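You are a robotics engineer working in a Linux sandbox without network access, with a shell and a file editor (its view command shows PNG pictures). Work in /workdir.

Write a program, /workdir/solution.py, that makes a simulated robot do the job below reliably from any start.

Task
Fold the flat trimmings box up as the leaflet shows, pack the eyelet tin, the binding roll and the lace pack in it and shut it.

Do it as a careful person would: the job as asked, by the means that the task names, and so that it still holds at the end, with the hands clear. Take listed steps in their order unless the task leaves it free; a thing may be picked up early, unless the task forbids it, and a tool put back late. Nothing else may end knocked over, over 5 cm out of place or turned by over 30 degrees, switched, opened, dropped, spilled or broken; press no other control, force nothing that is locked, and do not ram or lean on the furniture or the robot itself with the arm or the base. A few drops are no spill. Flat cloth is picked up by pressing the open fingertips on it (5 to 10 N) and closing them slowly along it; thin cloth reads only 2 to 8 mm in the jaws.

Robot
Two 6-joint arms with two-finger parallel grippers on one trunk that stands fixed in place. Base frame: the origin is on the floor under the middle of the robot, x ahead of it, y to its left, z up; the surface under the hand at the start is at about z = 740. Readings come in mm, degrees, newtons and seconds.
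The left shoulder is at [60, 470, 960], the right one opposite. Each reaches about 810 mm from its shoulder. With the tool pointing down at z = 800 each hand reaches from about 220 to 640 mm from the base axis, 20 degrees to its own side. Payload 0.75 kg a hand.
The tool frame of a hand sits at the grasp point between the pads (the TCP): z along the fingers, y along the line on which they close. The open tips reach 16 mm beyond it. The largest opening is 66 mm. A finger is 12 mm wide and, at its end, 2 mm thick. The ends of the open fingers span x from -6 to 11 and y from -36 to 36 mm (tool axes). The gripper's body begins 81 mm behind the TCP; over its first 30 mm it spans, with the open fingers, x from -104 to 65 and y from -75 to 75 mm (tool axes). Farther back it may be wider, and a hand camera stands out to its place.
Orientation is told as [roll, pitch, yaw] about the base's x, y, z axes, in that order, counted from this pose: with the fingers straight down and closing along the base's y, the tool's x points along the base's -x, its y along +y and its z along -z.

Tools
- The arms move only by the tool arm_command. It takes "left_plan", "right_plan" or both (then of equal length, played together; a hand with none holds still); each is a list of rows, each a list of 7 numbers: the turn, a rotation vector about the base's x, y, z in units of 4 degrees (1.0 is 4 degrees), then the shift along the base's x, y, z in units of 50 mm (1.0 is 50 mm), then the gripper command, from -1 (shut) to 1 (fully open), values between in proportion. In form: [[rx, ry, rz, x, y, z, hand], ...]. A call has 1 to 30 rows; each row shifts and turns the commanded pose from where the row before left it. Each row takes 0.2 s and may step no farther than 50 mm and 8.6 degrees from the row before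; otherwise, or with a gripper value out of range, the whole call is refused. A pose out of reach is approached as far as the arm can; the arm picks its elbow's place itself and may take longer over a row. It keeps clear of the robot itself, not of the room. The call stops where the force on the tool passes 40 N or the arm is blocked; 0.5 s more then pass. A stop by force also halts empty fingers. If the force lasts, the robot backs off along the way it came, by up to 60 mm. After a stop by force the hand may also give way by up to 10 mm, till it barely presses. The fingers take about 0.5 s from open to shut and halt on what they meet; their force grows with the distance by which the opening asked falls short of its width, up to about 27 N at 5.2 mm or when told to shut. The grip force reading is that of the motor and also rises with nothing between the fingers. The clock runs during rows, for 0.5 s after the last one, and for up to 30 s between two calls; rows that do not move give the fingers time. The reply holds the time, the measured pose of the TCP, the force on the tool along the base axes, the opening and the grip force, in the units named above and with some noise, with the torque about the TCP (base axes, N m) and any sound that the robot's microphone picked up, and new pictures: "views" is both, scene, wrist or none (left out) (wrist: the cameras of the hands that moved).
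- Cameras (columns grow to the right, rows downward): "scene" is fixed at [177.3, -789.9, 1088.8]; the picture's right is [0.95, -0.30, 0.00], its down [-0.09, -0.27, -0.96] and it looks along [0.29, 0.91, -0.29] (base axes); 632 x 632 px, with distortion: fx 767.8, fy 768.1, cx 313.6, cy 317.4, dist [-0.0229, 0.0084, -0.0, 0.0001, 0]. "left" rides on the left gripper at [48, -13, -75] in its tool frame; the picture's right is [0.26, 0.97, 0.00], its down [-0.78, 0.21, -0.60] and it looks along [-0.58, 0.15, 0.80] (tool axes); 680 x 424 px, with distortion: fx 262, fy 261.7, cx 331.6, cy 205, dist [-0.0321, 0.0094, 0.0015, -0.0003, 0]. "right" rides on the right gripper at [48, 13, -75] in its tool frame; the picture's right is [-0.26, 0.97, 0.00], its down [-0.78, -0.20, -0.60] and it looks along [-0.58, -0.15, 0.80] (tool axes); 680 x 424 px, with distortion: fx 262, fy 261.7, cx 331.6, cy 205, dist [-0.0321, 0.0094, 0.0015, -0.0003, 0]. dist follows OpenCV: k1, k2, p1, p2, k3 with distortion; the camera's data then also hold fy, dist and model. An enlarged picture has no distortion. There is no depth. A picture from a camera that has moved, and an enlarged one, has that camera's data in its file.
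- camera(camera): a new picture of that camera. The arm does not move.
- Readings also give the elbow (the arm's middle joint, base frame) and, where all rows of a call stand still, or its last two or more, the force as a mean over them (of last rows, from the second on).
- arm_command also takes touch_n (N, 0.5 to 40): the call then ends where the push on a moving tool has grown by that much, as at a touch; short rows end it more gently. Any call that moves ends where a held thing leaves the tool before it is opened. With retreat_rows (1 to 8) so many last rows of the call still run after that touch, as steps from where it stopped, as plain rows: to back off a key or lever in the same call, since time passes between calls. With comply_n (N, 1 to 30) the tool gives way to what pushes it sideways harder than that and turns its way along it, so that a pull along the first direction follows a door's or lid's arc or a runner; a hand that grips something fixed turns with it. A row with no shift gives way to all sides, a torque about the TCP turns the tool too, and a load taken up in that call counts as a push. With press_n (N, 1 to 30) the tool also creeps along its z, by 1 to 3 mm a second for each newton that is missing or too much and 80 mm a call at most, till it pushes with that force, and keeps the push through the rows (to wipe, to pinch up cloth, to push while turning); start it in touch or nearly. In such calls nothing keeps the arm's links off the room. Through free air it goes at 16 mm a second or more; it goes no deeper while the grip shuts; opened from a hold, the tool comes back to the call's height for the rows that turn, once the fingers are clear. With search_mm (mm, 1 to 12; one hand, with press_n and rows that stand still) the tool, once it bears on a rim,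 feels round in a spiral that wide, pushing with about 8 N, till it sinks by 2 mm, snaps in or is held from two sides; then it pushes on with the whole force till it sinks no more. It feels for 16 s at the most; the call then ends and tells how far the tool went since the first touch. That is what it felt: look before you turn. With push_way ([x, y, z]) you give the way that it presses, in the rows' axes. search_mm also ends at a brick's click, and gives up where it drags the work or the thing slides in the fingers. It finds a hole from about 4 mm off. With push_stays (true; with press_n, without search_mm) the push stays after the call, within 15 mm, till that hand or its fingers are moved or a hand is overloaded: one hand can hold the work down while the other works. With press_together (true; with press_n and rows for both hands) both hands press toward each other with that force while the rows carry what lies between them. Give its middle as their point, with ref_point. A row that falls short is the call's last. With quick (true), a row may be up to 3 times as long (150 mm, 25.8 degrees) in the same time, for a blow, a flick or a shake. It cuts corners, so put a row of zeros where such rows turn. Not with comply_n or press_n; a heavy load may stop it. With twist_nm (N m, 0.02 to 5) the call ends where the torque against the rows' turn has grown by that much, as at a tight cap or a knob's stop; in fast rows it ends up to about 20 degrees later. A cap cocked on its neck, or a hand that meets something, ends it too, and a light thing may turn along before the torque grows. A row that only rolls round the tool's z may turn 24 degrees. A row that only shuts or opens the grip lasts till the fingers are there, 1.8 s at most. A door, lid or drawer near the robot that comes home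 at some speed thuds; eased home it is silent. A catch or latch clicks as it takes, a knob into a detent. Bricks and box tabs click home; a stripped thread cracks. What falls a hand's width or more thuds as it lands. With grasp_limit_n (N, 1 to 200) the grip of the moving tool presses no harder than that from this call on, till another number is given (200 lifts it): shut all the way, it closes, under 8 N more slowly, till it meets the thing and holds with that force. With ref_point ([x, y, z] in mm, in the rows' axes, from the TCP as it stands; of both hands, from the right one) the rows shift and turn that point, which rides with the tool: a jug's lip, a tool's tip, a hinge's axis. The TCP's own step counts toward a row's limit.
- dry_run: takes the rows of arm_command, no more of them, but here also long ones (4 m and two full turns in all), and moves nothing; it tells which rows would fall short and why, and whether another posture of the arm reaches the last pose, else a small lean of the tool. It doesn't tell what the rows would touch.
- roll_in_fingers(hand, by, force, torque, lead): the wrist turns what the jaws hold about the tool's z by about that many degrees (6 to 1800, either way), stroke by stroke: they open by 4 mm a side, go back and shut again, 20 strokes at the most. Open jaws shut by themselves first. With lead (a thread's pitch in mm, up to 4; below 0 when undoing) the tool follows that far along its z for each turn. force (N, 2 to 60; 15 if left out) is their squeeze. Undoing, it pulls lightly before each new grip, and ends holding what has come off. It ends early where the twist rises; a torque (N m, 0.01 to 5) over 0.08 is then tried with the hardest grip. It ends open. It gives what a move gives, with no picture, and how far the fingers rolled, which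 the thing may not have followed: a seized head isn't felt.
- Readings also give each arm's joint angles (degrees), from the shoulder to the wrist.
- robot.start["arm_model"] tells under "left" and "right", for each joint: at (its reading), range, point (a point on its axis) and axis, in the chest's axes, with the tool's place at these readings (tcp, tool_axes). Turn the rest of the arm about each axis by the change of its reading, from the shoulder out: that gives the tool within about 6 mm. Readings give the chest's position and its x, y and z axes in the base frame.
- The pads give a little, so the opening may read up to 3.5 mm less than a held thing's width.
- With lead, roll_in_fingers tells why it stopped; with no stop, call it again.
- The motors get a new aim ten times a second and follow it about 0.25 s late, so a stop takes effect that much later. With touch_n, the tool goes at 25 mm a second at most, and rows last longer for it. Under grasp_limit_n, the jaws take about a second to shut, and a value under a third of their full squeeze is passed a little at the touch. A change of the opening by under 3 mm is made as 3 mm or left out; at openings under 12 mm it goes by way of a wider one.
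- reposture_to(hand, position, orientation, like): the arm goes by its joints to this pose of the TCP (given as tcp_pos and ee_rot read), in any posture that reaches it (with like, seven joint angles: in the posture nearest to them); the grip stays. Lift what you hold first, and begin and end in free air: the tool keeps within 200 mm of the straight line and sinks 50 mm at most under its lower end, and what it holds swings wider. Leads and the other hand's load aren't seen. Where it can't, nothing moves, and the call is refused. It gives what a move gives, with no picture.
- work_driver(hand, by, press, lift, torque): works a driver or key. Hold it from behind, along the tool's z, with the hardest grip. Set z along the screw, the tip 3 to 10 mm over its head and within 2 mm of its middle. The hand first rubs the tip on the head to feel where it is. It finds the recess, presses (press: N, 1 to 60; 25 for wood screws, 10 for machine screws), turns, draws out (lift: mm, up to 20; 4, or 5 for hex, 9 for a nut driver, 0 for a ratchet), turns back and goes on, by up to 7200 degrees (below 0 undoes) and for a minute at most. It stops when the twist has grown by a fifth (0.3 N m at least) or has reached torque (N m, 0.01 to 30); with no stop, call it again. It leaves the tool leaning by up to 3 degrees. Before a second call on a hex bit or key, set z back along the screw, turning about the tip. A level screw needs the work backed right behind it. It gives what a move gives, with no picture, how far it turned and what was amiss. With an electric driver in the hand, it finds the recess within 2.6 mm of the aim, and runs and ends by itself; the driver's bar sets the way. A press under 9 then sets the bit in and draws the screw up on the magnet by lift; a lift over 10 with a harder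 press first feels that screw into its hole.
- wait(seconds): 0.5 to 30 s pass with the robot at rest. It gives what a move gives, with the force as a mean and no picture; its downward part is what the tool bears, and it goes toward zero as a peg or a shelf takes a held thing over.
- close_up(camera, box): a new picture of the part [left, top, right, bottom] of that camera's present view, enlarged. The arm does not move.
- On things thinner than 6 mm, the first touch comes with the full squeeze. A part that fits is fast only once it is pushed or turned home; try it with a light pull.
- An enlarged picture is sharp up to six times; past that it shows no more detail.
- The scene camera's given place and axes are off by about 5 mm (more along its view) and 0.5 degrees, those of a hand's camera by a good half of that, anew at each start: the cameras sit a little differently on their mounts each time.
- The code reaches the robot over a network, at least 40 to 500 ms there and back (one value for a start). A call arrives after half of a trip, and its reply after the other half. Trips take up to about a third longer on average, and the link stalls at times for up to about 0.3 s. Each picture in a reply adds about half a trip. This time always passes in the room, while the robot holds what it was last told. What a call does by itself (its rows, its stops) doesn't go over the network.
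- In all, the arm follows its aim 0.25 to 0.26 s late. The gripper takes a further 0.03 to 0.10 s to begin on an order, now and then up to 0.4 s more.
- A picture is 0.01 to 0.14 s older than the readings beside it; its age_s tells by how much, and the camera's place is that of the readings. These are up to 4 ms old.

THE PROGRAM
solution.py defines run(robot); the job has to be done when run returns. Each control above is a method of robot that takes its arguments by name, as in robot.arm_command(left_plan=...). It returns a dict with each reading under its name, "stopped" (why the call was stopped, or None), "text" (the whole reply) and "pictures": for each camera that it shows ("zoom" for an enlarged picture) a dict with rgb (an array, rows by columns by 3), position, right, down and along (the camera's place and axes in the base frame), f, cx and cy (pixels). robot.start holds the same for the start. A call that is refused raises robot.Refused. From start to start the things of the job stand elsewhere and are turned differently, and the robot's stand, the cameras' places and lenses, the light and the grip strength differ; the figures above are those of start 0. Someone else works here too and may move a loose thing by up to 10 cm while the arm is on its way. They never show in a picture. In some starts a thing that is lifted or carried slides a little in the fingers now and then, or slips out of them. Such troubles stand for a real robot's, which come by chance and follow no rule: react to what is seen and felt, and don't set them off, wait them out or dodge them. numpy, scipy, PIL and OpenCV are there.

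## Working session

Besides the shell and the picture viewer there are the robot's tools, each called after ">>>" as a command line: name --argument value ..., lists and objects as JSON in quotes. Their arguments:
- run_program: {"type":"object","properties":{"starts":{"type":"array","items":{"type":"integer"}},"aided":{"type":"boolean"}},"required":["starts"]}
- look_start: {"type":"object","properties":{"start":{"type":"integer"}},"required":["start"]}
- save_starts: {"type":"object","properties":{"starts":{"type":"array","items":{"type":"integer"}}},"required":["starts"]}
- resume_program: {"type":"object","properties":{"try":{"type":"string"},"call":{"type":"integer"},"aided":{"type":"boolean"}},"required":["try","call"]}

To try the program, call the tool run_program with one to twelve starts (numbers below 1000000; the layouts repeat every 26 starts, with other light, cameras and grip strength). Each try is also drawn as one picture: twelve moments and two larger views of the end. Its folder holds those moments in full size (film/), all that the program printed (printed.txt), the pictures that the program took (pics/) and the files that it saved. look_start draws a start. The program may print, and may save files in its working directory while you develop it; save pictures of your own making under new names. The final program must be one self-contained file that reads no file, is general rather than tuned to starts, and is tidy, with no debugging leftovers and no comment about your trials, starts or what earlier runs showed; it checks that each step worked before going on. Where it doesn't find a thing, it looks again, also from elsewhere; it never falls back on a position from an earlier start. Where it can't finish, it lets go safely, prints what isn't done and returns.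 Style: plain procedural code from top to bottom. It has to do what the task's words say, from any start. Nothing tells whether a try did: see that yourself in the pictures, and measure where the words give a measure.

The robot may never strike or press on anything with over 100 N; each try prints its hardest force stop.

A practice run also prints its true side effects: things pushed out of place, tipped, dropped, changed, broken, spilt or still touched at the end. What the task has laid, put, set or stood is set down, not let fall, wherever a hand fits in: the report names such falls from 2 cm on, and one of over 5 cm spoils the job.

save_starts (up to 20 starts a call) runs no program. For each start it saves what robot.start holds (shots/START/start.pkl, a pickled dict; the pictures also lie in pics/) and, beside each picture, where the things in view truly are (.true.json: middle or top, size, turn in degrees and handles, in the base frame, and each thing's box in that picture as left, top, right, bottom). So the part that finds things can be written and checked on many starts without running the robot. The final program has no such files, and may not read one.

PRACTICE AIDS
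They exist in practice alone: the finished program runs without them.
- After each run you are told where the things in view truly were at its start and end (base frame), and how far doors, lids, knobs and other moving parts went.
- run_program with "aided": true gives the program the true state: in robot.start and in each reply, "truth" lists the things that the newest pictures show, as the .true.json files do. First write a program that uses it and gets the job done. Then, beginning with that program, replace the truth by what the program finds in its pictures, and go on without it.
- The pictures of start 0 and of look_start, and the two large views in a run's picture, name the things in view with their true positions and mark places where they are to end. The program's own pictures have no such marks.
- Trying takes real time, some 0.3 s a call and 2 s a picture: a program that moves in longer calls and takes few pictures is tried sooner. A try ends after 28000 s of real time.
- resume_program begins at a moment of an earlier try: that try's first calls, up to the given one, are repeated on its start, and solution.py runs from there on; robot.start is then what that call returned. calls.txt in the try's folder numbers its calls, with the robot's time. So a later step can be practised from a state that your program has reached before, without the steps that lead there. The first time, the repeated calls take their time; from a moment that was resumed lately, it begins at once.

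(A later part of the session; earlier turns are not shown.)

```bash
cd /workdir/dev; cat p4_look.py p5_fold.py | tail -c +29501; cat p6_pack.py p7_run.py
```

```text
# ---------------------------------------------------------------- moving the things

def outline_of(name, place):
    """Spheres (x, y, z, radius) that hold a thing at a place (x, y, turn)."""
    spread = np.linspace(-1, 1, 5) * (PACK_LENGTH - WIDTH[PACK] + 8) / 2 if name == PACK else [0]
    return np.array([(*(place[:2] + s * rz(place[2])[:2, 0]), TABLE + 8, WIDTH[name] / 2 + (name == PACK)) for s in spread])


def others_than(name):
    return np.concatenate([outline_of(other, S.things[other]) for other in S.things if other != name] + [[[0, 0, 0, 0]]])


def is_inside(p):
    u, v, _ = in_box(np.r_[p[:2], TABLE])
    return abs(u) < 88 and abs(v) < 66


def route(place, target):
    """The stops (x, y, lift) on a thing's way: low over the table and round the lid, high only over the box's wall."""
    stops = [(place, 28), (target, 28)]
    if is_inside(target) and not is_inside(place):
        (_, v, _), (u_end, v_end, _) = in_box(np.r_[place[:2], 0]), in_box(np.r_[target[:2], 0])
        detour = [at(u_end, -125)] if v < -100 else [at(185, min(v, 260)), at(185, 130)] * int(v > 130) + [at(148, v_end)]
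        stops = [(place, 28), *[(p, 28) for p in detour], (detour[-1], 54), (target, 54)]
    return np.array([(*p[:2], lift) for p, lift in [(place, CARD * is_inside(place)), *stops, (target, CARD * is_inside(target))]])


def carrying(stops, R, gap, swivel):
    """The hand's poses at these stops; it has done its turn before it crosses the wall."""
    z = 3.5 + corner_rise(R) + abs(R[2, 1]) * gap / 2
    offset = np.r_[R[:2, 2] * (10 - z), TABLE + z]
    lengths = np.cumsum(np.r_[0, norm(np.diff(stops[:, :2], axis=0), axis=1)])
    turns = [rz(swivel * t) for t in np.clip(lengths / (lengths[max(2, len(stops) - 4)] + 1e-6), 0, 1)]
    return [(p + T @ offset, T @ R) for p, T in zip(stops, turns)]


def finely(path, step=50, swivel=30):
    """A path of poses with more poses in between; its turns are about the vertical."""
    poses = path[:1]
    for (a, A), (b, B) in zip(path, path[1:]):
        spin = turn_between(A, B)
        poses += [(a + (b - a) * t, turn(*spin * t) @ A) for t in np.linspace(0, 1, int(max(norm(b - a) / step, norm(spin) / swivel)) + 2)[1:]]
    return poses


def plan_grasp(name, target, closings):
    """The best way to take a thing to a target, where the fingers are to close along one of those azimuths.

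    Returns its score, the hand, its axes and opening at the thing and its turn on the way."""
    place = S.things[name]
    h, stops = "left" if (place[1] + target[1]) > 0 else "right", route(place, target)
    obstacles = np.r_[np.c_[box_points(), np.full(len(box_points()), 2)], others_than(name)]
    obstacles = obstacles[obstacles[:, 2] > TABLE + 6]

    def grasp(along, lean, flip, start, end):
        e, skew = rz(start)[:, 0], abs(cos(start - place[2])) if name == PACK else 0
        gap = min(66, WIDTH[name] + (10 if is_inside(place) else 20) + 25 * skew)
        return grip(e, lean, np.cross(UP, e), along, flip), gap, wrap(end - start)

    def score(*option):
        R, gap, swivel = grasp(*option)
        path = carrying(stops, R, gap, swivel)
        worst = min(room(h, *path[1]), room(h, *path[-2]))
        if worst > -3:
            way_there = finely(path[1:])
            jump = abs(np.diff([joints_for(h, *x)[5] for x in way_there])).max()
            worst = min(worst, 90 - jump, *[room(h, *x) for x in way_there], apart(balls(h, *path[0], gap), obstacles) + 2)
            if worst > -3:
                worst = min(worst, *[apart(balls(h, *x, WIDTH[name] + 7), obstacles) + 6 for x in way_there])
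        return worst

    if name == PACK:
        options = [(along, lean, flip, place[2] + side + skew, end) for along in (0, 10, 20, 30, 38) for lean in (0, 8, -8, 14, -14)
                   for skew in (0, 12, -12, 24, -24) for side in (90, -90) for flip in (1, -1) for end in closings]
        options.sort(key=lambda x: x[0] + 3 * abs(x[1]) + 200 * abs(cos(x[3] - place[2])))
    else:
        options = [(along, 0, flip, end + swivel, end) for along in (0, 10, 20, 30, 38) for swivel in sorted(range(-150, 151, 15), key=abs)
                   for flip in (1, -1) for end in closings]
    option = choose(options, score, 3)
    note("grasp", name, option, score(*option))  #dev
    return score(*option), h, *grasp(*option)


def pick_up(name, target, closings):
    """Takes a thing, after a last look at it from just above; tells the hand and its path to the target."""
    for _ in range(4):
        _, h, R, gap, swivel = plan_grasp(name, target, closings)
        before = S.things[name]
        travel(h, carrying(route(before, target), R, gap, swivel)[0][0] - 75 * R[:, 2], R, 66, height=850)
        found = sight(full_view(h), name, CARD * is_inside(before))
        note("hover", name, before, found, S.truth.get(name, {}).get("centre"))  #dev
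        if found is None:
            find_thing(name)
            continue
        S.things[name] = found
        if norm(found[:2] - before[:2]) < 10 and (name != PACK or abs(sin(found[2] - before[2])) < 0.12):
            break
    else:
        raise Trouble(f"the {name} doesn't stay put")
    (p, _), *path = carrying(route(found, target), R, gap, swivel)
    move(h, (p + 22 * UP, R, gap), step=15)
    settle(h)
    glide(h, p)
    if pose(h)[0][2] > p[2] + 5:
        raise Trouble(f"a finger has come down on the {name}")
    S.held = h
    move(h, fingers(0), STAY, STAY, STAY, grasp_limit_n=16)
    note("took", name, opening(h), pose(h)[0] - p)  #dev
    if abs(opening(h) - WIDTH[name] + 1) > 5:
        raise Trouble(f"the {name} was missed")
    return h, path


def bring(name, target, closings):
    """Carries a thing to a target and sets it down."""
    h, (lifted, *on_the_way, above, (down, R)) = pick_up(name, target, closings)
    move(h, lifted, step=6)
    for poses in (on_the_way, [above]):
        if poses:
            move(h, *poses, step=15)
            settle(h)
    move(h, (down + 12 * UP,), step=6)
    glide(h, down)
    move(h, pushing(-2 * UP), STAY)
    note("set", name, opening(h), pose(h)[0] - down)  #dev
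    if abs(opening(h) - WIDTH[name]) > 8:
        raise Trouble(f"the {name} has slipped out")
    S.held, S.things[name] = None, np.r_[target[:2], azimuth(R[:, 1]) + 90]
    move(h, fingers(WIDTH[name] + 7), STAY, pushing(ZERO), (pose(h)[0] + 60 * UP,), step=8, grasp_limit_n=200)


def work_area(places):
    """Points of the table that the box covers at these places and on the way to them."""
    flat = np.concatenate(list(COVER.values()))
    points, box = [], S.est["box"]
    for place in places:
        if "front wall" in S.fixed or place[1] * S.mirror < -50:
            flat = flat[flat[:, 1] > -90]
        shift = np.r_[place[:2] - box[:2], wrap(place[2] - box[2])]
        points += [flat @ box_axes(box + shift * t).T + [*(box + shift * t)[:2], TABLE] for t in np.linspace(0.15, 1, 4)]
        box = place
    return np.concatenate(points)


def put_aside(name, area):
    """Sets a thing on the nearest free spot of its side of the table, within easy reach."""
    place = S.things[name]
    h, blocked = "left" if place[1] > 0 else "right", np.r_[area, box_points()]

    def cost(spot):
        outline = outline_of(name, spot)
        margin = min(outline[:, 0].min() - S.front, outline[:, 1].min() - S.ends[0], S.ends[1] - outline[:, 1].max()) - outline[0, 3]
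        shortfall = max(0, 52 - apart(outline, blocked), 35 - apart(outline, others_than(name)), 2 * (20 - margin))
        return 30 * shortfall + norm(spot[:2] - place[:2]) + max(0, spot[0] - 480)

    yaws = (0, 45 * SIDE[h], -45 * SIDE[h]) if name == PACK else (0,)
    spots = [np.array([x, y * SIDE[h], yaw]) for x in range(330, 561, 15) for y in range(200, 451, 15) for yaw in yaws]
    spot = min(spots, key=cost)
    note("aside", name, place, spot, cost(spot))  #dev
    bring(name, spot, [spot[2] + 90, spot[2] - 90] if name == PACK else range(-180, 180, 45))
    find_thing(name)


def slot(name):
    """A thing's place in the box: the pack lies along the wall on the right, the tin and the roll beside it."""
    if name == PACK:
        return at(0, -20 if S.mirror > 0 else 30)
    return at(36 if name == TIN else -36, 26 if S.mirror > 0 else -20)


def is_packed(name):
    place = S.things[name]
    askew = name == PACK and abs(rz(place[2])[:, 0] @ way(0, 1)) > 0.3
    return norm(place[:2] - slot(name)[:2]) < 13 and not askew


def pack(name):
    closing = azimuth(way(0, 1) if name == PACK else way(1, 0))
    if plan_grasp(name, slot(name), [closing, closing + 180])[0] < -1 and not is_inside(S.things[name]):
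        put_aside(name, box_points())
    bring(name, slot(name), [closing, closing + 180])
# ---------------------------------------------------------------- the job

def let_go():
    """After trouble: sets down what is held, opens the fingers a little and draws both hands back."""
    for h in sorted(HANDS, key=lambda h: norm(S.goal[h][2])):
        for _ in range(3):
            try:
                p, R = pose(h)
                if S.held == h and opening(h) > 15:
                    move(h, (p, R, None, ZERO), (np.r_[p[:2], TABLE + 4 + CARD * is_inside(p) + corner_rise(R)],), step=5)
                    p = pose(h)[0]
                S.held = None if S.held == h else S.held
                if h not in S.idle:
                    gap = min(66, opening(h) + 10) if opening(h) > 1 else 0
                    move(h, (p, R, None, ZERO), fingers(gap), STAY, (p - 30 * R[:, 2] + 25 * UP,), step=8, grasp_limit_n=200)
                    park(h)
                break
            except Trouble:
                S.held = None


def repeat(what, done, step, look, tries=4):
    """Does a step and looks at the outcome, again and again till it is done."""
    for _ in range(tries):
        if done():
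            return
        try:
            note("==", what)  #dev
            step()
        except Trouble as trouble:
            print(f"{what}: {trouble}")
            note("TROUBLE", trouble)  #dev
            let_go()
        look()
    if not done():
        raise Trouble(f"could not {what}")


def move_box(index, slack=1):
    """Brings the box to one of its stations, having cleared the table for this and the later ones."""
    place = stations()[index]
    if lies_at(place, slack):
        return
    note_things(overview())
    area = work_area(stations()[index:])
    for name in WIDTH:
        repeat(f"put the {name} aside", lambda: apart(outline_of(name, S.things[name]), area) > (35 if index == 0 else 20),
               lambda: put_aside(name, area), see)
    slide = slide_by_wall if angle("far side") > 70 else drag_blank
    repeat("move the box", lambda: lies_at(place), lambda: slide(place), see)


def fold_up(name, least, top, asides, hands, spots):
    """Folds a panel up from the table till it stays at the least angle; the first of the hands bends it over."""
    tops = [top]

    def step():
        if angle(name) < 10:
            start_crease(name, asides[0], hands)
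        else:
            if angle(name) > least - 20:
                tops.append(min(tops[-1] + 8, 170))
            bend_over(name, asides[1], hands[0], spots, tops[-1])

    repeat(f"fold the {name} up", lambda: angle(name) > least, step, lambda: see(*beyond(name)), tries=7)


def fold_sides():
    move_box(0)
    fold_up("near side", 78, 147, (-48, -34), [front_hand()], [(10, 25, 90), (10, 25, 0), (30, 45, 90)])
    fold_up("far side", 78, 147, (25, 17), [lid_hand()], [(-10, -45, 90), (-30, -45, 90)])


def fold_ears():
    def step():
        move_box(0, slack=2)
        fold_ear(s, end)

    for s, end, name in ((NEAR, 1, "near back ear"), (FAR, 1, "far back ear"), (FAR, -1, "far front ear"), (NEAR, -1, "near front ear")):
        repeat(f"fold the {name} in", lambda: angle(name) > 74, step, lambda: see(name))


def lock_front():
    def step():
        fold_ears()
        move_box(0, slack=2)
        if sum(angle(name) for name in FRONT) < 8:
            start_wall_top()
        else:
            roll_front()

    guesses = [dict(zip(FRONT, angles)) for angles in ((0, 0, 0), (0, 14, 0), (10, 30, 0), (30, 45, 0), (50, 55, 10), (51, 55, 55), (89, 88, 92))]
    repeat("lock the front wall", lambda: S.clicks and angle("front wall") > 80,
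           step, lambda: see(guesses=guesses), tries=TRIES)
    S.est = folded(S.est, {"front wall": 89, "wall top": 88, "inner wall": 92, "near front ear": 90, "far front ear": 90})
    S.hidden = {"inner wall", "near front ear", "far front ear"}
    S.fixed = {*FRONT, *S.hidden}


def fold_lid():
    move_box(1)
    lid, front = lid_hand(), front_hand()
    fold_up("near wing", 88, 161, (0, 0), [front, lid], [(30, 200, 0), (30, 200, 90), (50, 210, 90)])
    fold_up("far wing", 88, 161, (15, 15), [lid, front], [(-15, 150, 0), (-15, 150, 90), (-30, 130, 90)])
    fold_up("flap", 50, 113, (20, 20), [lid, front], [(0, 155, 90), (0, 135, 90), (0, 155, 0)])


def lift_lid():
    move_box(2)
    repeat("raise the back wall", lambda: angle("back wall") > 33, raise_back, lambda: see("back wall", "lid"), tries=5)


def pack_things():
    def look(name):
        see()
        if name not in note_things(S.views):
            find_thing(name)

    note_things(overview())
    for _ in range(3):
        for name in WIDTH:
            repeat(f"pack the {name}", lambda: is_packed(name), lambda: pack(name), lambda: look(name), tries=5)
    if not all(is_packed(name) for name in WIDTH):
        raise Trouble("the things don't stay in their places")


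def shut_box():
    def is_tucked():
        return angle("back wall") > 80 and angle("back wall") + angle("lid") > 160

    def is_flush():
        flush, ajar = [overlap(S.views, folded(S.est, {"lid": total - angle("back wall")})) for total in (180, 172)]
        note("flush", flush - ajar)  #dev
        return flush > ajar

    def step():
        if is_tucked():
            press_lid()
        else:
            shut_lid()

    guesses = [{"back wall": back, "lid": lid, "flap": flap} for back, lid, flap in
               ((42, 0, 60), (48, 15, 60), (50, 35, 65), (55, 50, 70), (70, 65, 70), (86, 82, 90), (87, 93, 87))]
    repeat("shut the lid", lambda: is_tucked() and is_flush(), step, lambda: see("back wall", "lid", guesses=guesses), tries=5)


def find_everything():
    for camera in CAMERAS:
        learn_camera(camera, S.robot.start["pictures"][camera])
    for h in HANDS:
        command_joints(h, read_joints(h))
    views = find_blank()
    S.front, *S.ends = find_table(views)
    note_things(views)
    note("table", S.front, S.ends, S.things)  #dev
    for name in WIDTH:
        if name not in S.things:
            find_thing(name)


def run(robot):
    vars(S).update(robot=robot, reply=robot.start, clicks=0, mirror=1, held=None, lens={}, things={}, fixed=set(), hidden=set(), lost=set(),
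                   idle=set(HANDS), command={}, goal={}, bias={}, gap=dict.fromkeys(HANDS, 66))
    S.est = {"box": np.array([440.0, -57, 0]), **{name: np.zeros(1) for name in FOLDS},
             **{h + " joints": np.zeros(6) for h in HANDS}, **{camera + " camera": np.zeros(6) for camera in CAMERAS}}
    steps = [("finding the blank and the things", find_everything), ("the sides", fold_sides), ("the ears", fold_ears),
             ("the front wall", lock_front), ("the lid's flaps", fold_lid), ("the back wall", lift_lid),
             ("packing", pack_things), ("shutting", shut_box)]
    first = begin(robot)  #dev
    for index, (_, step) in enumerate(steps):
        if not first <= index <= LAST: continue  #dev
        S.stage = index  #dev
        try:
            step()
        except Trouble as trouble:
            let_go()
            print(f"Stopped: {trouble}. Not done: {', '.join(what for what, _ in steps[index:])}.")
            note("GAVE UP", trouble)  #dev
            return
    print("The box is folded, packed and shut.")
```

```bash
cd /workdir/dev; cat p3_vision.py p9_dev.py fake.py st.py
```

```text
# ---------------------------------------------------------------- pictures

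def picture_axes(picture):
    return np.array([picture["right"], picture["down"], picture["along"]], float)


def tints(rgb):
    """Brightness, warmth (red against blue) and greenness; the last two don't change with shading."""
    image = cv2.GaussianBlur(rgb.astype(np.float32), (0, 0), 0.6) + 4
    red, green, blue = np.log(image).transpose(2, 0, 1)
    return image.mean(2), red - blue, green - (red + blue) / 2


def learn_camera(camera, picture):
    """Notes a camera's lens, its mount and its colour cast, which the pale table shows."""
    light, warmth, green = tints(picture["rgb"])
    bright = light > 0.7 * np.percentile(light, 95)
    pale = bright & (abs(warmth - np.percentile(warmth[bright], 20)) < 0.06)
    lens = SimpleNamespace(picture=picture, light=np.median(light[pale]), warmth=np.median(warmth[pale]), green=np.median(green[pale]))
    if camera in HANDS:
        tcp, R = forward(camera, read_joints(camera))
        lens.offset, lens.axes = (picture["position"] - tcp) @ R, picture_axes(picture) @ R
    S.lens[camera] = lens


def camera_pose(view, est):
    error = est[view.camera + " camera"]
    if view.camera == "scene":
        return view.picture["position"] + error[:3], picture_axes(view.picture) @ turn(*error[3:])
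    tcp, R = forward(view.camera, view.joints + est[view.camera + " joints"])
    lens = S.lens[view.camera]
    return tcp + R @ (lens.offset + error[:3]), lens.axes @ turn(*error[3:]) @ R.T


def project(picture, eye, axes, points):
    q = (points - eye) @ axes.T
    x, y = q[..., 0] / np.maximum(q[..., 2], 1), q[..., 1] / np.maximum(q[..., 2], 1)
    if picture.get("dist") is not None:
        k1, k2, p1, p2 = picture["dist"][:4]
        r = np.minimum(x * x + y * y, 4)
        k = 1 + k1 * r + k2 * r * r
        x, y = x * k + 2 * p1 * x * y + p2 * (r + 2 * x * x), y * k + p1 * (r + 2 * y * y) + 2 * p2 * x * y
    return np.stack([picture["f"] * x + picture["cx"], picture.get("fy", picture["f"]) * y + picture["cy"]], -1)


def sample(image, xy, outside=0):
    xy = np.clip(xy, -9, 9999).astype(np.float32)
    return cv2.remap(image, xy[..., 0], xy[..., 1], cv2.INTER_LINEAR, borderValue=outside)


def disc(size):
    return cv2.getStructuringElement(cv2.MORPH_ELLIPSE, (int(size) // 2 * 2 + 1,) * 2)


def study(camera, picture):
    """A picture with its maps: card, dark cut edges, and what hides the card (the robot and the things)."""
    lens = S.lens[camera]
    view = SimpleNamespace(camera=camera, picture=picture)
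    if camera in HANDS:
        R = picture_axes(picture).T @ lens.axes
        view.joints = inverse(camera, picture["position"] - R @ lens.offset, R)
    view.scale = picture["f"] / norm(picture["position"] - at(0, 0))
    light, warmth, green = tints(picture["rgb"])
    view.light, view.warmth, view.green = light / lens.light, warmth - lens.warmth, green - lens.green
    foreign = (view.green > 0.24) | (view.green < -0.06) | (view.warmth < -0.25)
    dark = (view.light < 0.45) & (cv2.blur(view.warmth, (3, 3)) < 0.22)
    blocked = cv2.morphologyEx((dark | foreign).astype(np.uint8), cv2.MORPH_OPEN, disc(max(4, 4 * view.scale)))
    view.blocked = cv2.dilate(blocked, disc(5)).astype(np.float32)
    view.card = np.clip((view.warmth - 0.05) / 0.3, 0, 1) * (1 - view.blocked)
    ridges = cv2.morphologyEx(np.log(light), cv2.MORPH_BLACKHAT, disc(max(5, 6 * view.scale)))
    view.cuts = np.clip(cv2.GaussianBlur(ridges, (0, 0), max(0.5, 0.8 * view.scale)) / 0.4, 0, None) * (1 - view.blocked)
    view.vote = cv2.resize(2 * view.card - 1 + view.blocked, None, fx=0.5, fy=0.5, interpolation=cv2.INTER_AREA)
    return view


def full_view(camera):
    return study(camera, call("camera", camera=camera)["pictures"][camera])


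def close_view(camera, points, margin=25):
    """An enlarged picture of the part of a camera's view that holds the points."""
    lens = S.lens[camera].picture
    eye, axes = camera_pose(SimpleNamespace(camera=camera, picture=lens, joints=camera in HANDS and read_joints(camera)), S.est)
    xy = project(lens, eye, axes, points)
    pad, size = margin * lens["f"] / norm(points.mean(0) - eye), np.array(lens["rgb"].shape[1::-1])
    low, high = np.clip(xy.min(0) - pad, 0, size - 60), np.clip(xy.max(0) + pad, 60, size)
    return study(camera, call("close_up", camera=camera, box=[int(x) for x in (*low, *high)])["pictures"]["zoom"])


# ---------------------------------------------------------------- fitting the box to pictures

def outward_normals(outline):
    along = np.roll(outline, -1, 0) - outline
    return along[:, ::-1] * [1, -1] / norm(along, axis=1)[:, None]


def rim_samples():
    """Points along the panels' edges, with their panel, their outward normal and whether they lie on a hinge."""
    rows = []
    for index, (name, panel) in enumerate(PANELS.items()):
        for a, b, n in zip(panel.outline, np.roll(panel.outline, -1, 0), outward_normals(panel.outline)):
            count = int(norm(b - a) / 4)
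            for p in a + (b - a) * (np.arange(count)[:, None] + 0.5) / max(count, 1):
                joined = [other for other, x in PANELS.items()
                          if cv2.pointPolygonTest(x.outline.astype(np.float32), tuple(p + 0.6 * n), False) > 0]
                on_tab = name == "inner wall" and p[1] < -159 and 29 < abs(p[0]) < 71
                if joined in ([], [panel.parent]) and not on_tab:
                    rows.append((*p, CARD / 2, *n, 0, index, bool(joined)))
    rows = np.array(rows)
    return SimpleNamespace(point=rows[:, :3], normal=rows[:, 3:6], panel=rows[:, 6].astype(int), hinge=rows[:, 7] > 0)


RIM = rim_samples()
BOUNDS = [(n := outward_normals(panel.outline), (n * panel.outline).sum(1)) for panel in PANELS.values()]


def stacked(est):
    return [np.array(x) for x in zip(*frames(est).values())]


def first_card(placed, eye, points):
    """The part of the way from the eye to each point at which its ray first meets a panel."""
    nearest = np.full(len(points), np.inf)
    for R, t, (normals, limits) in zip(*placed, BOUNDS):
        start, rays = (eye - t) @ R, (points - eye) @ R
        part = (CARD / 2 - start[2]) / (rays[:, 2] + 1e-9)
        inside = ((start[:2] + part[:, None] * rays[:, :2]) @ normals.T < limits).all(1) & (part > 0)
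        nearest = np.where(inside, np.minimum(nearest, part), nearest)
    return nearest


def expected_edges(view, est, names=PANELS):
    """The cut edges and the stretches of outline that a view should show."""
    placed, (eye, axes) = stacked(est), camera_pose(view, est)
    chosen = np.flatnonzero(np.array([name in names and name not in S.hidden for name in PANELS])[RIM.panel])
    R, hinge = placed[0][RIM.panel[chosen]], RIM.hinge[chosen]
    p = np.einsum("nij,nj->ni", R, RIM.point[chosen]) + placed[1][RIM.panel[chosen]]
    normal, face, distance = np.einsum("nij,nj->ni", R, RIM.normal[chosen]), R[:, :, 2], norm(p - eye, axis=1)
    ray, tangent = (p - eye) / distance[:, None], np.cross(normal, face)
    across = np.cross(ray, tangent)
    slant = norm(across, axis=1)
    across /= slant[:, None] + 1e-9
    half = CARD / 2 * np.where(hinge, 1, abs((face * across).sum(1)))[:, None]
    cover = first_card(placed, eye, np.r_[p, p + (half + 2) * across, p - (half + 2) * across]).reshape(3, -1)
    shown = (cover[0] > 1 - 4 / distance) & (slant > 0.4) & ((p - eye) @ axes[2] > 0.45 * distance)
    facing = np.where(hinge, 0, -(ray * normal).sum(1))
    outline = shown & (facing < 0.35)
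    kinds = ((0, shown & (facing >= 0.35)), (1, outline & np.isinf(cover[1])), (-1, outline & np.isinf(cover[2])))
    i = np.concatenate([np.flatnonzero(mask) for _, mask in kinds])
    side = np.concatenate([np.full(mask.sum(), s) for s, mask in kinds])[:, None]
    offset, out = side * half[i] * across[i], np.where(side < 0, -1, 1) * across[i]
    xy, beside, ahead = project(view.picture, eye, axes, p[i] + offset + np.array([0 * out, out, tangent[i]]))
    seen = (sample(view.blocked, xy[None], 1)[0] < 0.01) if len(i) else np.zeros(0, bool)
    return SimpleNamespace(sample=chosen[i][seen], cut=side[seen, 0] == 0, offset=offset[seen], xy=xy[seen],
                           across=(beside - xy)[seen], along=(ahead - xy)[seen])


def responses(view, edges, offsets):
    """How much each edge shows at these distances from where it is expected."""
    line = edges.xy[:, None] + offsets[:, None] * edges.across[:, None]
    step = edges.across[:, None] * max(1.2 / view.scale, offsets[1] - offsets[0])
    total = 0
    for shift in (-2, 0, 2):
        xy = line + shift * edges.along[:, None]
        drop = (sample(view.card, xy - step) - sample(view.card, xy + step)) * (sample(view.blocked, xy + step, 1) < 0.01)
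        total = total + np.where(edges.cut[:, None], sample(view.cuts, xy), drop) / 3
    return total


def match_edges(view, est, reach, names=PANELS):
    """Pairs the expected edges with the strongest ones found within reach of them."""
    edges = expected_edges(view, est, names)
    if not len(edges.xy):
        return None
    offsets = np.linspace(-reach - 1, reach + 1, 61)
    strength = responses(view, edges, offsets)
    peak = offsets[(np.minimum(strength, 1 + strength / 10) * np.exp(-0.5 * (offsets / reach) ** 2)).argmax(1)]
    near = strength * (abs(offsets - peak[:, None]) < max(2, 2 / view.scale, reach / 12))
    weight = np.maximum(near - near.max(1, keepdims=True) / 2, 0) + 1e-9
    edges.miss = weight @ offsets / weight.sum(1)
    edges.found = near.max(1) > 0.33
    edges.target = edges.xy + edges.miss[:, None] * edges.across
    square = edges.along[:, ::-1] * [1, -1]
    edges.gauge = square / (square * edges.across).sum(1)[:, None]
    return edges


def misses(views, matches, est):
    R, t = stacked(est)
    points = np.einsum("nij,nj->ni", R[RIM.panel], RIM.point) + t[RIM.panel]
    return np.concatenate([((project(view.picture, *camera_pose(view, est), points[e.sample] + e.offset) - e.target) * e.gauge).sum(1)[e.found]
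                           for view, e in zip(views, matches) if e] + [np.zeros(0)])


def refine(views, est, spread, reaches, more=lambda est: np.zeros(0)):
    """Moves the estimates named in spread, which tells how far each may be off, till the edges fit and more is small."""
    prior = np.concatenate([est[key] for key in spread])
    sigma = np.concatenate([np.broadcast_to(s, est[key].shape) for key, s in spread.items()]).astype(float)
    cuts = np.cumsum([len(est[key]) for key in spread])[:-1]

    def unpack(x):
        return {**est, **dict(zip(spread, np.split(x, cuts)))}

    def residuals(x):
        return np.r_[more(unpack(x)), misses(views, matches, unpack(x))]

    x, sure = prior.copy(), len(more(est))
    for reach in reaches:
        matches = [match_edges(view, unpack(x), reach) for view in views]
        miss = residuals(x)
        slopes = np.array([(residuals(x + d) - miss) / 0.05 for d in 0.05 * np.eye(len(x))]).T
        width, step = max(0.7, reach / 5), np.zeros(len(x))
        for _ in range(6):
            weight = 1 / (1 + ((miss + slopes @ step) / width) ** 2) / (3 * width) ** 2
            weight[:sure] = 1
            step = -np.linalg.solve(slopes.T * weight @ slopes + np.diag(sigma**-2), slopes.T @ (weight * miss) + (x - prior) / sigma**2)
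        x = x + step
    return unpack(x)


def agreement(views, est, names=PANELS):
    """The share of the named panels' expected edges that show where they should, and how many are expected."""
    good = [e.found & (abs(e.miss) < 1.8) for view in views if (e := match_edges(view, est, 3, names))]
    good = np.concatenate(good + [np.zeros(0)])
    return good.sum() / (len(good) + 3), len(good)


def overlap(views, est):
    """The area of card, less that of anything else, under the box as estimated."""
    placed, total = frames(est), 0
    corners = [np.c_[np.tile(panel.outline, (2, 1)), np.repeat([0, CARD], len(panel.outline))] @ placed[name][0].T + placed[name][1]
               for name, panel in PANELS.items()]
    for view in views:
        mask = np.zeros(view.vote.shape, np.uint8)
        xy = np.clip(project(view.picture, *camera_pose(view, est), np.concatenate(corners)), -3000, 3000)
        for polygon in np.split(((xy - 0.5) * 8).astype(np.int32), np.cumsum([len(c) for c in corners])[:-1]):
            cv2.fillConvexPoly(mask, cv2.convexHull(polygon), 1, shift=4)
        total += view.vote[mask > 0].sum() * (2 / view.scale) ** 2
    return total


def beyond(name):
    """A panel and all that hang on it."""
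    return [name] + [x for child in FOLDS if PANELS[child].parent == name for x in beyond(child)]


def likeliest(views, trials, name):
    """That one of the trial estimates whose named panel, with all that hang on it, the pictures show best."""
    def likeness(trial):
        total = overlap(views, trial) / 25
        for view in views:
            edges = expected_edges(view, trial, beyond(name))
            if len(edges.xy):
                total += (np.minimum(responses(view, edges, np.array([-1.0, 0, 1])).max(1), 0.8) - 0.3).sum()
        return total

    return max(trials, key=likeness)


def folded(est, angles):
    return {**est, **{name: np.array([float(a)]) for name, a in angles.items()}}


def slide_box(views, est, steps=(32, 16, 8, 4)):
    """Shifts and turns the estimated box onto the card in the pictures."""
    best = overlap(views, est)
    for step in steps:
        for _ in range(8):
            trials = [{**est, "box": est["box"] + step * np.array(d)}
                      for d in ((1, 0, 0), (-1, 0, 0), (0, 1, 0), (0, -1, 0), (0, 0, 0.35), (0, 0, -0.35))]
            scores = [overlap(views, trial) for trial in trials]
            if max(scores) <= best:
                break
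            best, est = max(scores), trials[int(np.argmax(scores))]
    return est


def table_map(view, layer, x, y, z=TABLE, outside=0):
    """A layer of a view as it lies on a level grid."""
    grid = np.stack(np.broadcast_arrays(x[None, :], y[:, None], z), -1)
    eye, axes = camera_pose(view, S.est)
    return np.where((grid - eye) @ axes[2] > 0.45 * norm(grid - eye, axis=2),
                    sample(layer, project(view.picture, eye, axes, grid), outside), outside).astype(np.float32)


def search_blank(views):
    """Where on the table the flat blank matches the card in the pictures best."""
    cell, size = 6, 50
    x, y = np.arange(-150, 950, cell), np.arange(-700, 700, cell)
    votes = sum(table_map(view, 2 * view.card - 1 + view.blocked, x, y) * (3 if view.camera == "scene" else 1) for view in views)
    best = (-np.inf,)
    for yaw in range(-180, 180, 4):
        stamp = np.zeros((2 * size + 1,) * 2, np.float32)
        for panel in PANELS.values():
            cv2.fillConvexPoly(stamp, np.round(panel.outline @ rz(yaw)[:2, :2].T / cell + size).astype(np.int32), 1)
        _, score, _, (i, j) = cv2.minMaxLoc(cv2.matchTemplate(votes, stamp / stamp.sum(), cv2.TM_CCORR))
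        best = max(best, (score, x[i + size], y[j + size], yaw))
    return np.array(best[1:], float)


TIP_CORNERS = np.array([(8.3, 33.5, 16), (8.3, -33.5, 16)])


def own_picture(h, est, points):
    """Where points of a hand show in its own camera."""
    lens, error = S.lens[h], est[h + " camera"]
    return project(lens.picture, lens.offset + error[:3], lens.axes @ turn(*error[3:]), points)


def find_tip_corners(h, views):
    """The pixels of the open fingertips' corners, which stay dark in all of a hand's pictures."""
    light = np.percentile([view.light for view in views if view.camera == h], 75, axis=0).astype(np.float32)
    dark = (np.argwhere(cv2.resize(light, None, fx=4, fy=4, interpolation=cv2.INTER_CUBIC) < 0.4)[:, ::-1] - 1.5) / 4
    corners = []
    for corner in TIP_CORNERS:
        here, past = own_picture(h, S.est, np.array([corner, corner + [1, -np.sign(corner[1]), 0]]))
        near = dark[norm(dark - here, axis=1) < 35]
        corners.append(near[(near @ (past - here)).argmax()])
    return np.array(corners)


CALIBRATION = {**{h + " joints": 3 for h in HANDS}, **{h + " camera": [3, 3, 3, 0.35, 0.35, 0.35] for h in HANDS},
               "scene camera": [6, 6, 6, 0.5, 0.5, 0.5], "box": 50}


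def fit_box(views, est, folds, guesses=()):
    """Fits the box's place and its free folds; the named folds may stand at any angle, or as in one of the guesses."""
    if guesses:
        est = likeliest(views, [est] + [folded(est, guess) for guess in guesses], "floor")
    for rough in (True, False):
        for name in folds:
            angles = range(-48 if "ear" in name else 0, 115, 8 if rough else 4)
            est = likeliest(views, [est] + [folded(est, {name: a}) for a in angles], name)
        if rough:
            est = slide_box(views, est)
        spread = {name: 8 if name in folds else 4 for name in FOLDS if name not in S.fixed}
        est = refine(views, est, {"box": [10, 10, 4], **spread}, (10, 6, 4) if rough else (4, 3, 3))
    return est
# ---------------------------------------------------------------- development only
np.set_printoptions(precision=1, suppress=True, linewidth=250)
S.calls = 0; S.truth = {}; S.verbose = 0; S.keep = 0; S.stage = 0; LAST = 9; RESUME = None; VERBOSE = 0; DRAGS = 0; TRIES = 8; STAGE = None; KEEP = 0
def plain(x):
    if isinstance(x, (float, np.floating)): return round(float(x), 1)
    if isinstance(x, np.ndarray): return str(x.round(1)) if x.ndim < 2 else 'R'
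    if isinstance(x, (list, tuple)): return '(' + ' '.join(str(plain(y)) for y in x) + ')'
    if isinstance(x, dict): return ' '.join(f'{k}:{plain(v)}' for k, v in x.items())
    return x
def note(*a): print(' '.join(' '.join(str(plain(x)) for x in (S.calls, *a)).replace('[ ', '[').split()), file=open('log.txt', 'a'))
CAP = 2400
def took(reply):
    if reply.get('time_s', 0) > CAP: note('CAP'); raise RuntimeError('cap')
    if 'truth' in reply and reply.get('pictures'):
        for t in reply['truth']: S.truth[t['name']] = dict(t, call=S.calls)
def save(force=False):
    if S.keep or force:
        state = {k: v for k, v in vars(S).items() if k not in ('robot', 'views')}
        state['reply'] = {k: v for k, v in S.reply.items() if k != 'pictures'}
        state['lens'] = {c: SimpleNamespace(**{**vars(l), 'picture': {**l.picture, 'rgb': np.zeros((*l.picture['rgb'].shape[:2], 0))}}) for c, l in S.lens.items()}
        pickle.dump(state, open('state%d.pkl' % S.calls, 'wb'))
def begin(robot):
    took(robot.start); S.verbose = VERBOSE
    if RESUME:
        vars(S).update(pickle.load(open(RESUME, 'rb'))); S.verbose = VERBOSE
        if 'left_tcp_pos' in robot.start: S.reply = robot.start
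    S.keep = KEEP
    return S.stage if STAGE is None else STAGE
def true_name(name):
    for s, which in WHICH.items():
        if name.startswith(which): return 'flat trimmings box ' + ('left ' if s * S.mirror < 0 else 'right ') + name[len(which):].replace('wing', 'lid wing')
    return 'flat trimmings box ' + name.replace('flap', 'lid flap')
def true_est():
    b = S.truth['flat trimmings box']; e = {'box': np.array([*b['centre'][:2], b['yaw']])}
    for n in FOLDS: e[n] = np.array([S.truth.get(true_name(n), {}).get('now', 0.0)])
    return e
def short(n): return ''.join(w[0] for w in n.split()) if n not in ('flap', 'far wing', 'near wing') else {'flap': 'fl', 'far wing': 'fwg', 'near wing': 'nwg'}[n]
def report(tag, views, est=None):
    est = est or S.est; t = true_est() if S.truth else None
    d = est['box'] - t['box'] if t else ZERO; d = np.r_[d[:2], wrap(d[2])]
    note(tag, 'agree %.2f' % agreement(views, est)[0], est['box'], d if t else '', ' '.join(
        '%s=%.0f' % (short(n), est[n][0]) + ('/%.0f' % t[n][0] if t and true_name(n) in S.truth and S.calls - S.truth[true_name(n)]['call'] < 4 and abs(t[n][0] - est[n][0]) > 3.5 else '')
        for n in FOLDS if n not in S.fixed and (abs(est[n][0] - getattr(S, 'shown', {}).get(n, 0)) > 3.5 or t and true_name(n) in S.truth and S.calls - S.truth[true_name(n)]['call'] < 4 and abs(t[n][0] - est[n][0]) > 3.5)))
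    S.shown = {n: est[n][0] for n in FOLDS}
    if tag == 'blank': note({k: est[k] for k in CALIBRATION if k != 'box'})
    pickle.dump(([(v.camera, v.picture) for v in views], est, S.truth), open('views%d.pkl' % S.calls, 'wb')) if tag != 'blank' else None
    save(True)
def trace(h, *a):
    level = VERBOSE.get(S.stage, 0) if isinstance(VERBOSE, dict) else VERBOSE
    if level:
        level = level if S.truth else 1
        if level > 1: call('camera', camera='scene'); save()
        p, R = pose(h); g = opening(h); e = true_est() if level > 1 else None
        names = {3: FRONT, 7: ('back wall', 'lid', 'flap', 'near wing', 'far wing')}.get(S.stage) or [n for n in FOLDS if e and n in PANELS and true_name(n) in S.truth and abs(e[n][0] - angle(n)) > 3.5]
        r0 = lambda x: np.round(x).astype(int)
        note(h[0], *[r0(x) if isinstance(x, np.ndarray) else x for x in a], r0(in_box(p + R[:, 1] * g / 2)), r0(in_box(p - R[:, 1] * g / 2)) if g > 1 else '', 'err', r0(in_box(p) - in_box(S.goal[h][0])), 'g', g,
             ' '.join('%s=%.0f' % (short(n), e[n][0]) for n in names) if e else '', r0(e['box']) if e else '')
import sys, json, glob, inspect
exec(''.join(open(f).read()+'\n' for f in ('p1_core.py','p2_box.py','p3_vision.py','p4_look.py','p5_fold.py','p6_pack.py','p7_run.py','p9_dev.py')))
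QUIET=len(sys.argv)>2 and sys.argv[2]=='q'
def note(*a):
    if not QUIET: print(S.calls,*[plain(x) for x in a])
    elif a[0] in SHOW: print('|',S.what,*[plain(x) for x in a],end=' ')
    if a[0]=='==': S.what=''.join(w[0] for w in a[1].split())
SHOW=('choose','travel','TROUBLE','GAVE UP')+tuple(sys.argv[3].split(',')) if len(sys.argv)>3 else ('choose','travel','TROUBLE','GAVE UP')
if len(sys.argv)>4: exec(sys.argv[4])
def save(force=False): pass
def report(*a): pass
def call(name,**k):
    S.calls+=1; S.rows+=len(k.get('left_plan',k.get('right_plan',[])))
    if name=='arm_command' and 'seat_tabs' in stack(): S.clicks=1
    return {'stopped':None}
def stack():
    f=sys._getframe(); n=[]
    while f: n.append(f.f_code.co_name); f=f.f_back
    return n
def read_joints(h): return joints_for(h,*S.goal[h][:2])
def opening(h):
    n=stack()
    if S.gap[h]>0: return S.gap[h]
    if 'lift_edge' in n: return 45
    if 'pick_up' in n or 'bring' in n:
        f=sys._getframe()
        while 'name' not in f.f_locals: f=f.f_back
        return WIDTH[f.f_locals['name']]-1
    return 3
def overview(survey=0):
    for h in HANDS: park(h,survey)
    S.pics+=3; return []
def see(*a,**k): overview(); S.views=[]
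def note_things(v): return S.things
def full_view(c): S.pics+=1
def close_view(*a): S.pics+=1
def overlap(v,e): return e['lid'][0]
def fit_views(*a): return True
def sight(v,name,*a): return S.things[name]
def find_everything():
    T={x['name']:x for f in glob.glob(f'../shots/{I}/pics/*.true.json') for x in json.load(open(f))['things']}
    for h in HANDS:
        S.goal[h]=[home(h),DOWNWARD,ZERO]; S.bias[h]=np.zeros(6); S.command[h]=read_joints(h)
    overview()
    b=T['flat trimmings box']; S.est['box']=np.array([*b['centre'][:2],b['yaw']]); S.mirror=1 if abs(b['yaw'])<90 else -1
    S.front=TABLES.get(I,(260,0))[0]; S.ends=[TABLES.get(I,(260,20))[1]+s*430 for s in (-1,1)]
    S.things={n:np.array([*T[n]['centre'][:2],T[n]['yaw']]) for n in WIDTH if n in T}
    print(I,S.mirror,end=' '); overview()
TABLES={2:(214,-46),3:(268,0),8:(314,100),11:(264,-4),14:(316,-50),15:(314,-47)}
for I in eval(sys.argv[1]):
    S.calls=S.rows=S.pics=0; S.stage=0; S.what=''; t=time.time()
    run(SimpleNamespace(start={}))
    if not QUIET: print('calls',S.calls,'rows',S.rows,'pics',S.pics,'cpu',round(time.time()-t))
import sys
exec(''.join(open(f).read()+'\n' for f in ('p1_core.py','p2_box.py','p3_vision.py','p4_look.py','p5_fold.py','p6_pack.py','p7_run.py','p9_dev.py')))
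from PIL import Image
def note(*a): print(*[plain(x) for x in a])
def load(run,n):
    S.hidden=set()
    vars(S).update(pickle.load(open(f'/workdir/runs/{run}/state{n}.pkl','rb')))
def load_views(run,n):
    load(run,n); v,est,S.truth=pickle.load(open(f'/workdir/runs/{run}/views{n}.pkl','rb')); return [study(c,p) for c,p in v]
def parts(h,p,R,gap=0,other=None):
    q,mine=joints_for(h,p,R),balls(h,p,R,gap); x,_,z=(mine[8:,:3]-mine[8:,3:]).T
    return np.array([65-q[1],q[4]-17,120-q[4],166-abs(q[5]),166-abs(q[3]),z.min()-TABLE-20,np.maximum(x-TRUNK[0],z-TRUNK[1]).min(),99 if other is None else (apart(mine,other)-8)/2])
def draw(view,est):
    im=cv2.resize(view.picture['rgb'],None,fx=2,fy=2,interpolation=cv2.INTER_CUBIC); e=match_edges(view,est,3)
    if e:
        for xy,c,f,m in zip(e.xy,e.cut,e.found,e.miss): cv2.circle(im,tuple(int(v*16+4) for v in xy),12,(255,0,0) if not f or abs(m)>1.8 else (0,255,255) if c else (0,255,0),-1,cv2.LINE_AA,3)
    return im
def show(ims,cols,w,out='/tmp/m.png'):
    ims=[cv2.resize(m,(w,int(m.shape[0]*w/m.shape[1])),interpolation=cv2.INTER_AREA) for m in ims]; rows=[ims[i:i+cols] for i in range(0,len(ims),cols)]
    W=np.zeros((sum(max(m.shape[0] for m in r) for r in rows),w*cols,3),np.uint8); y=0
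    for r in rows:
        for i,m in enumerate(r): W[y:y+m.shape[0],i*w:i*w+w]=m
        y+=max(m.shape[0] for m in r)
    Image.fromarray(W).save(out)
```

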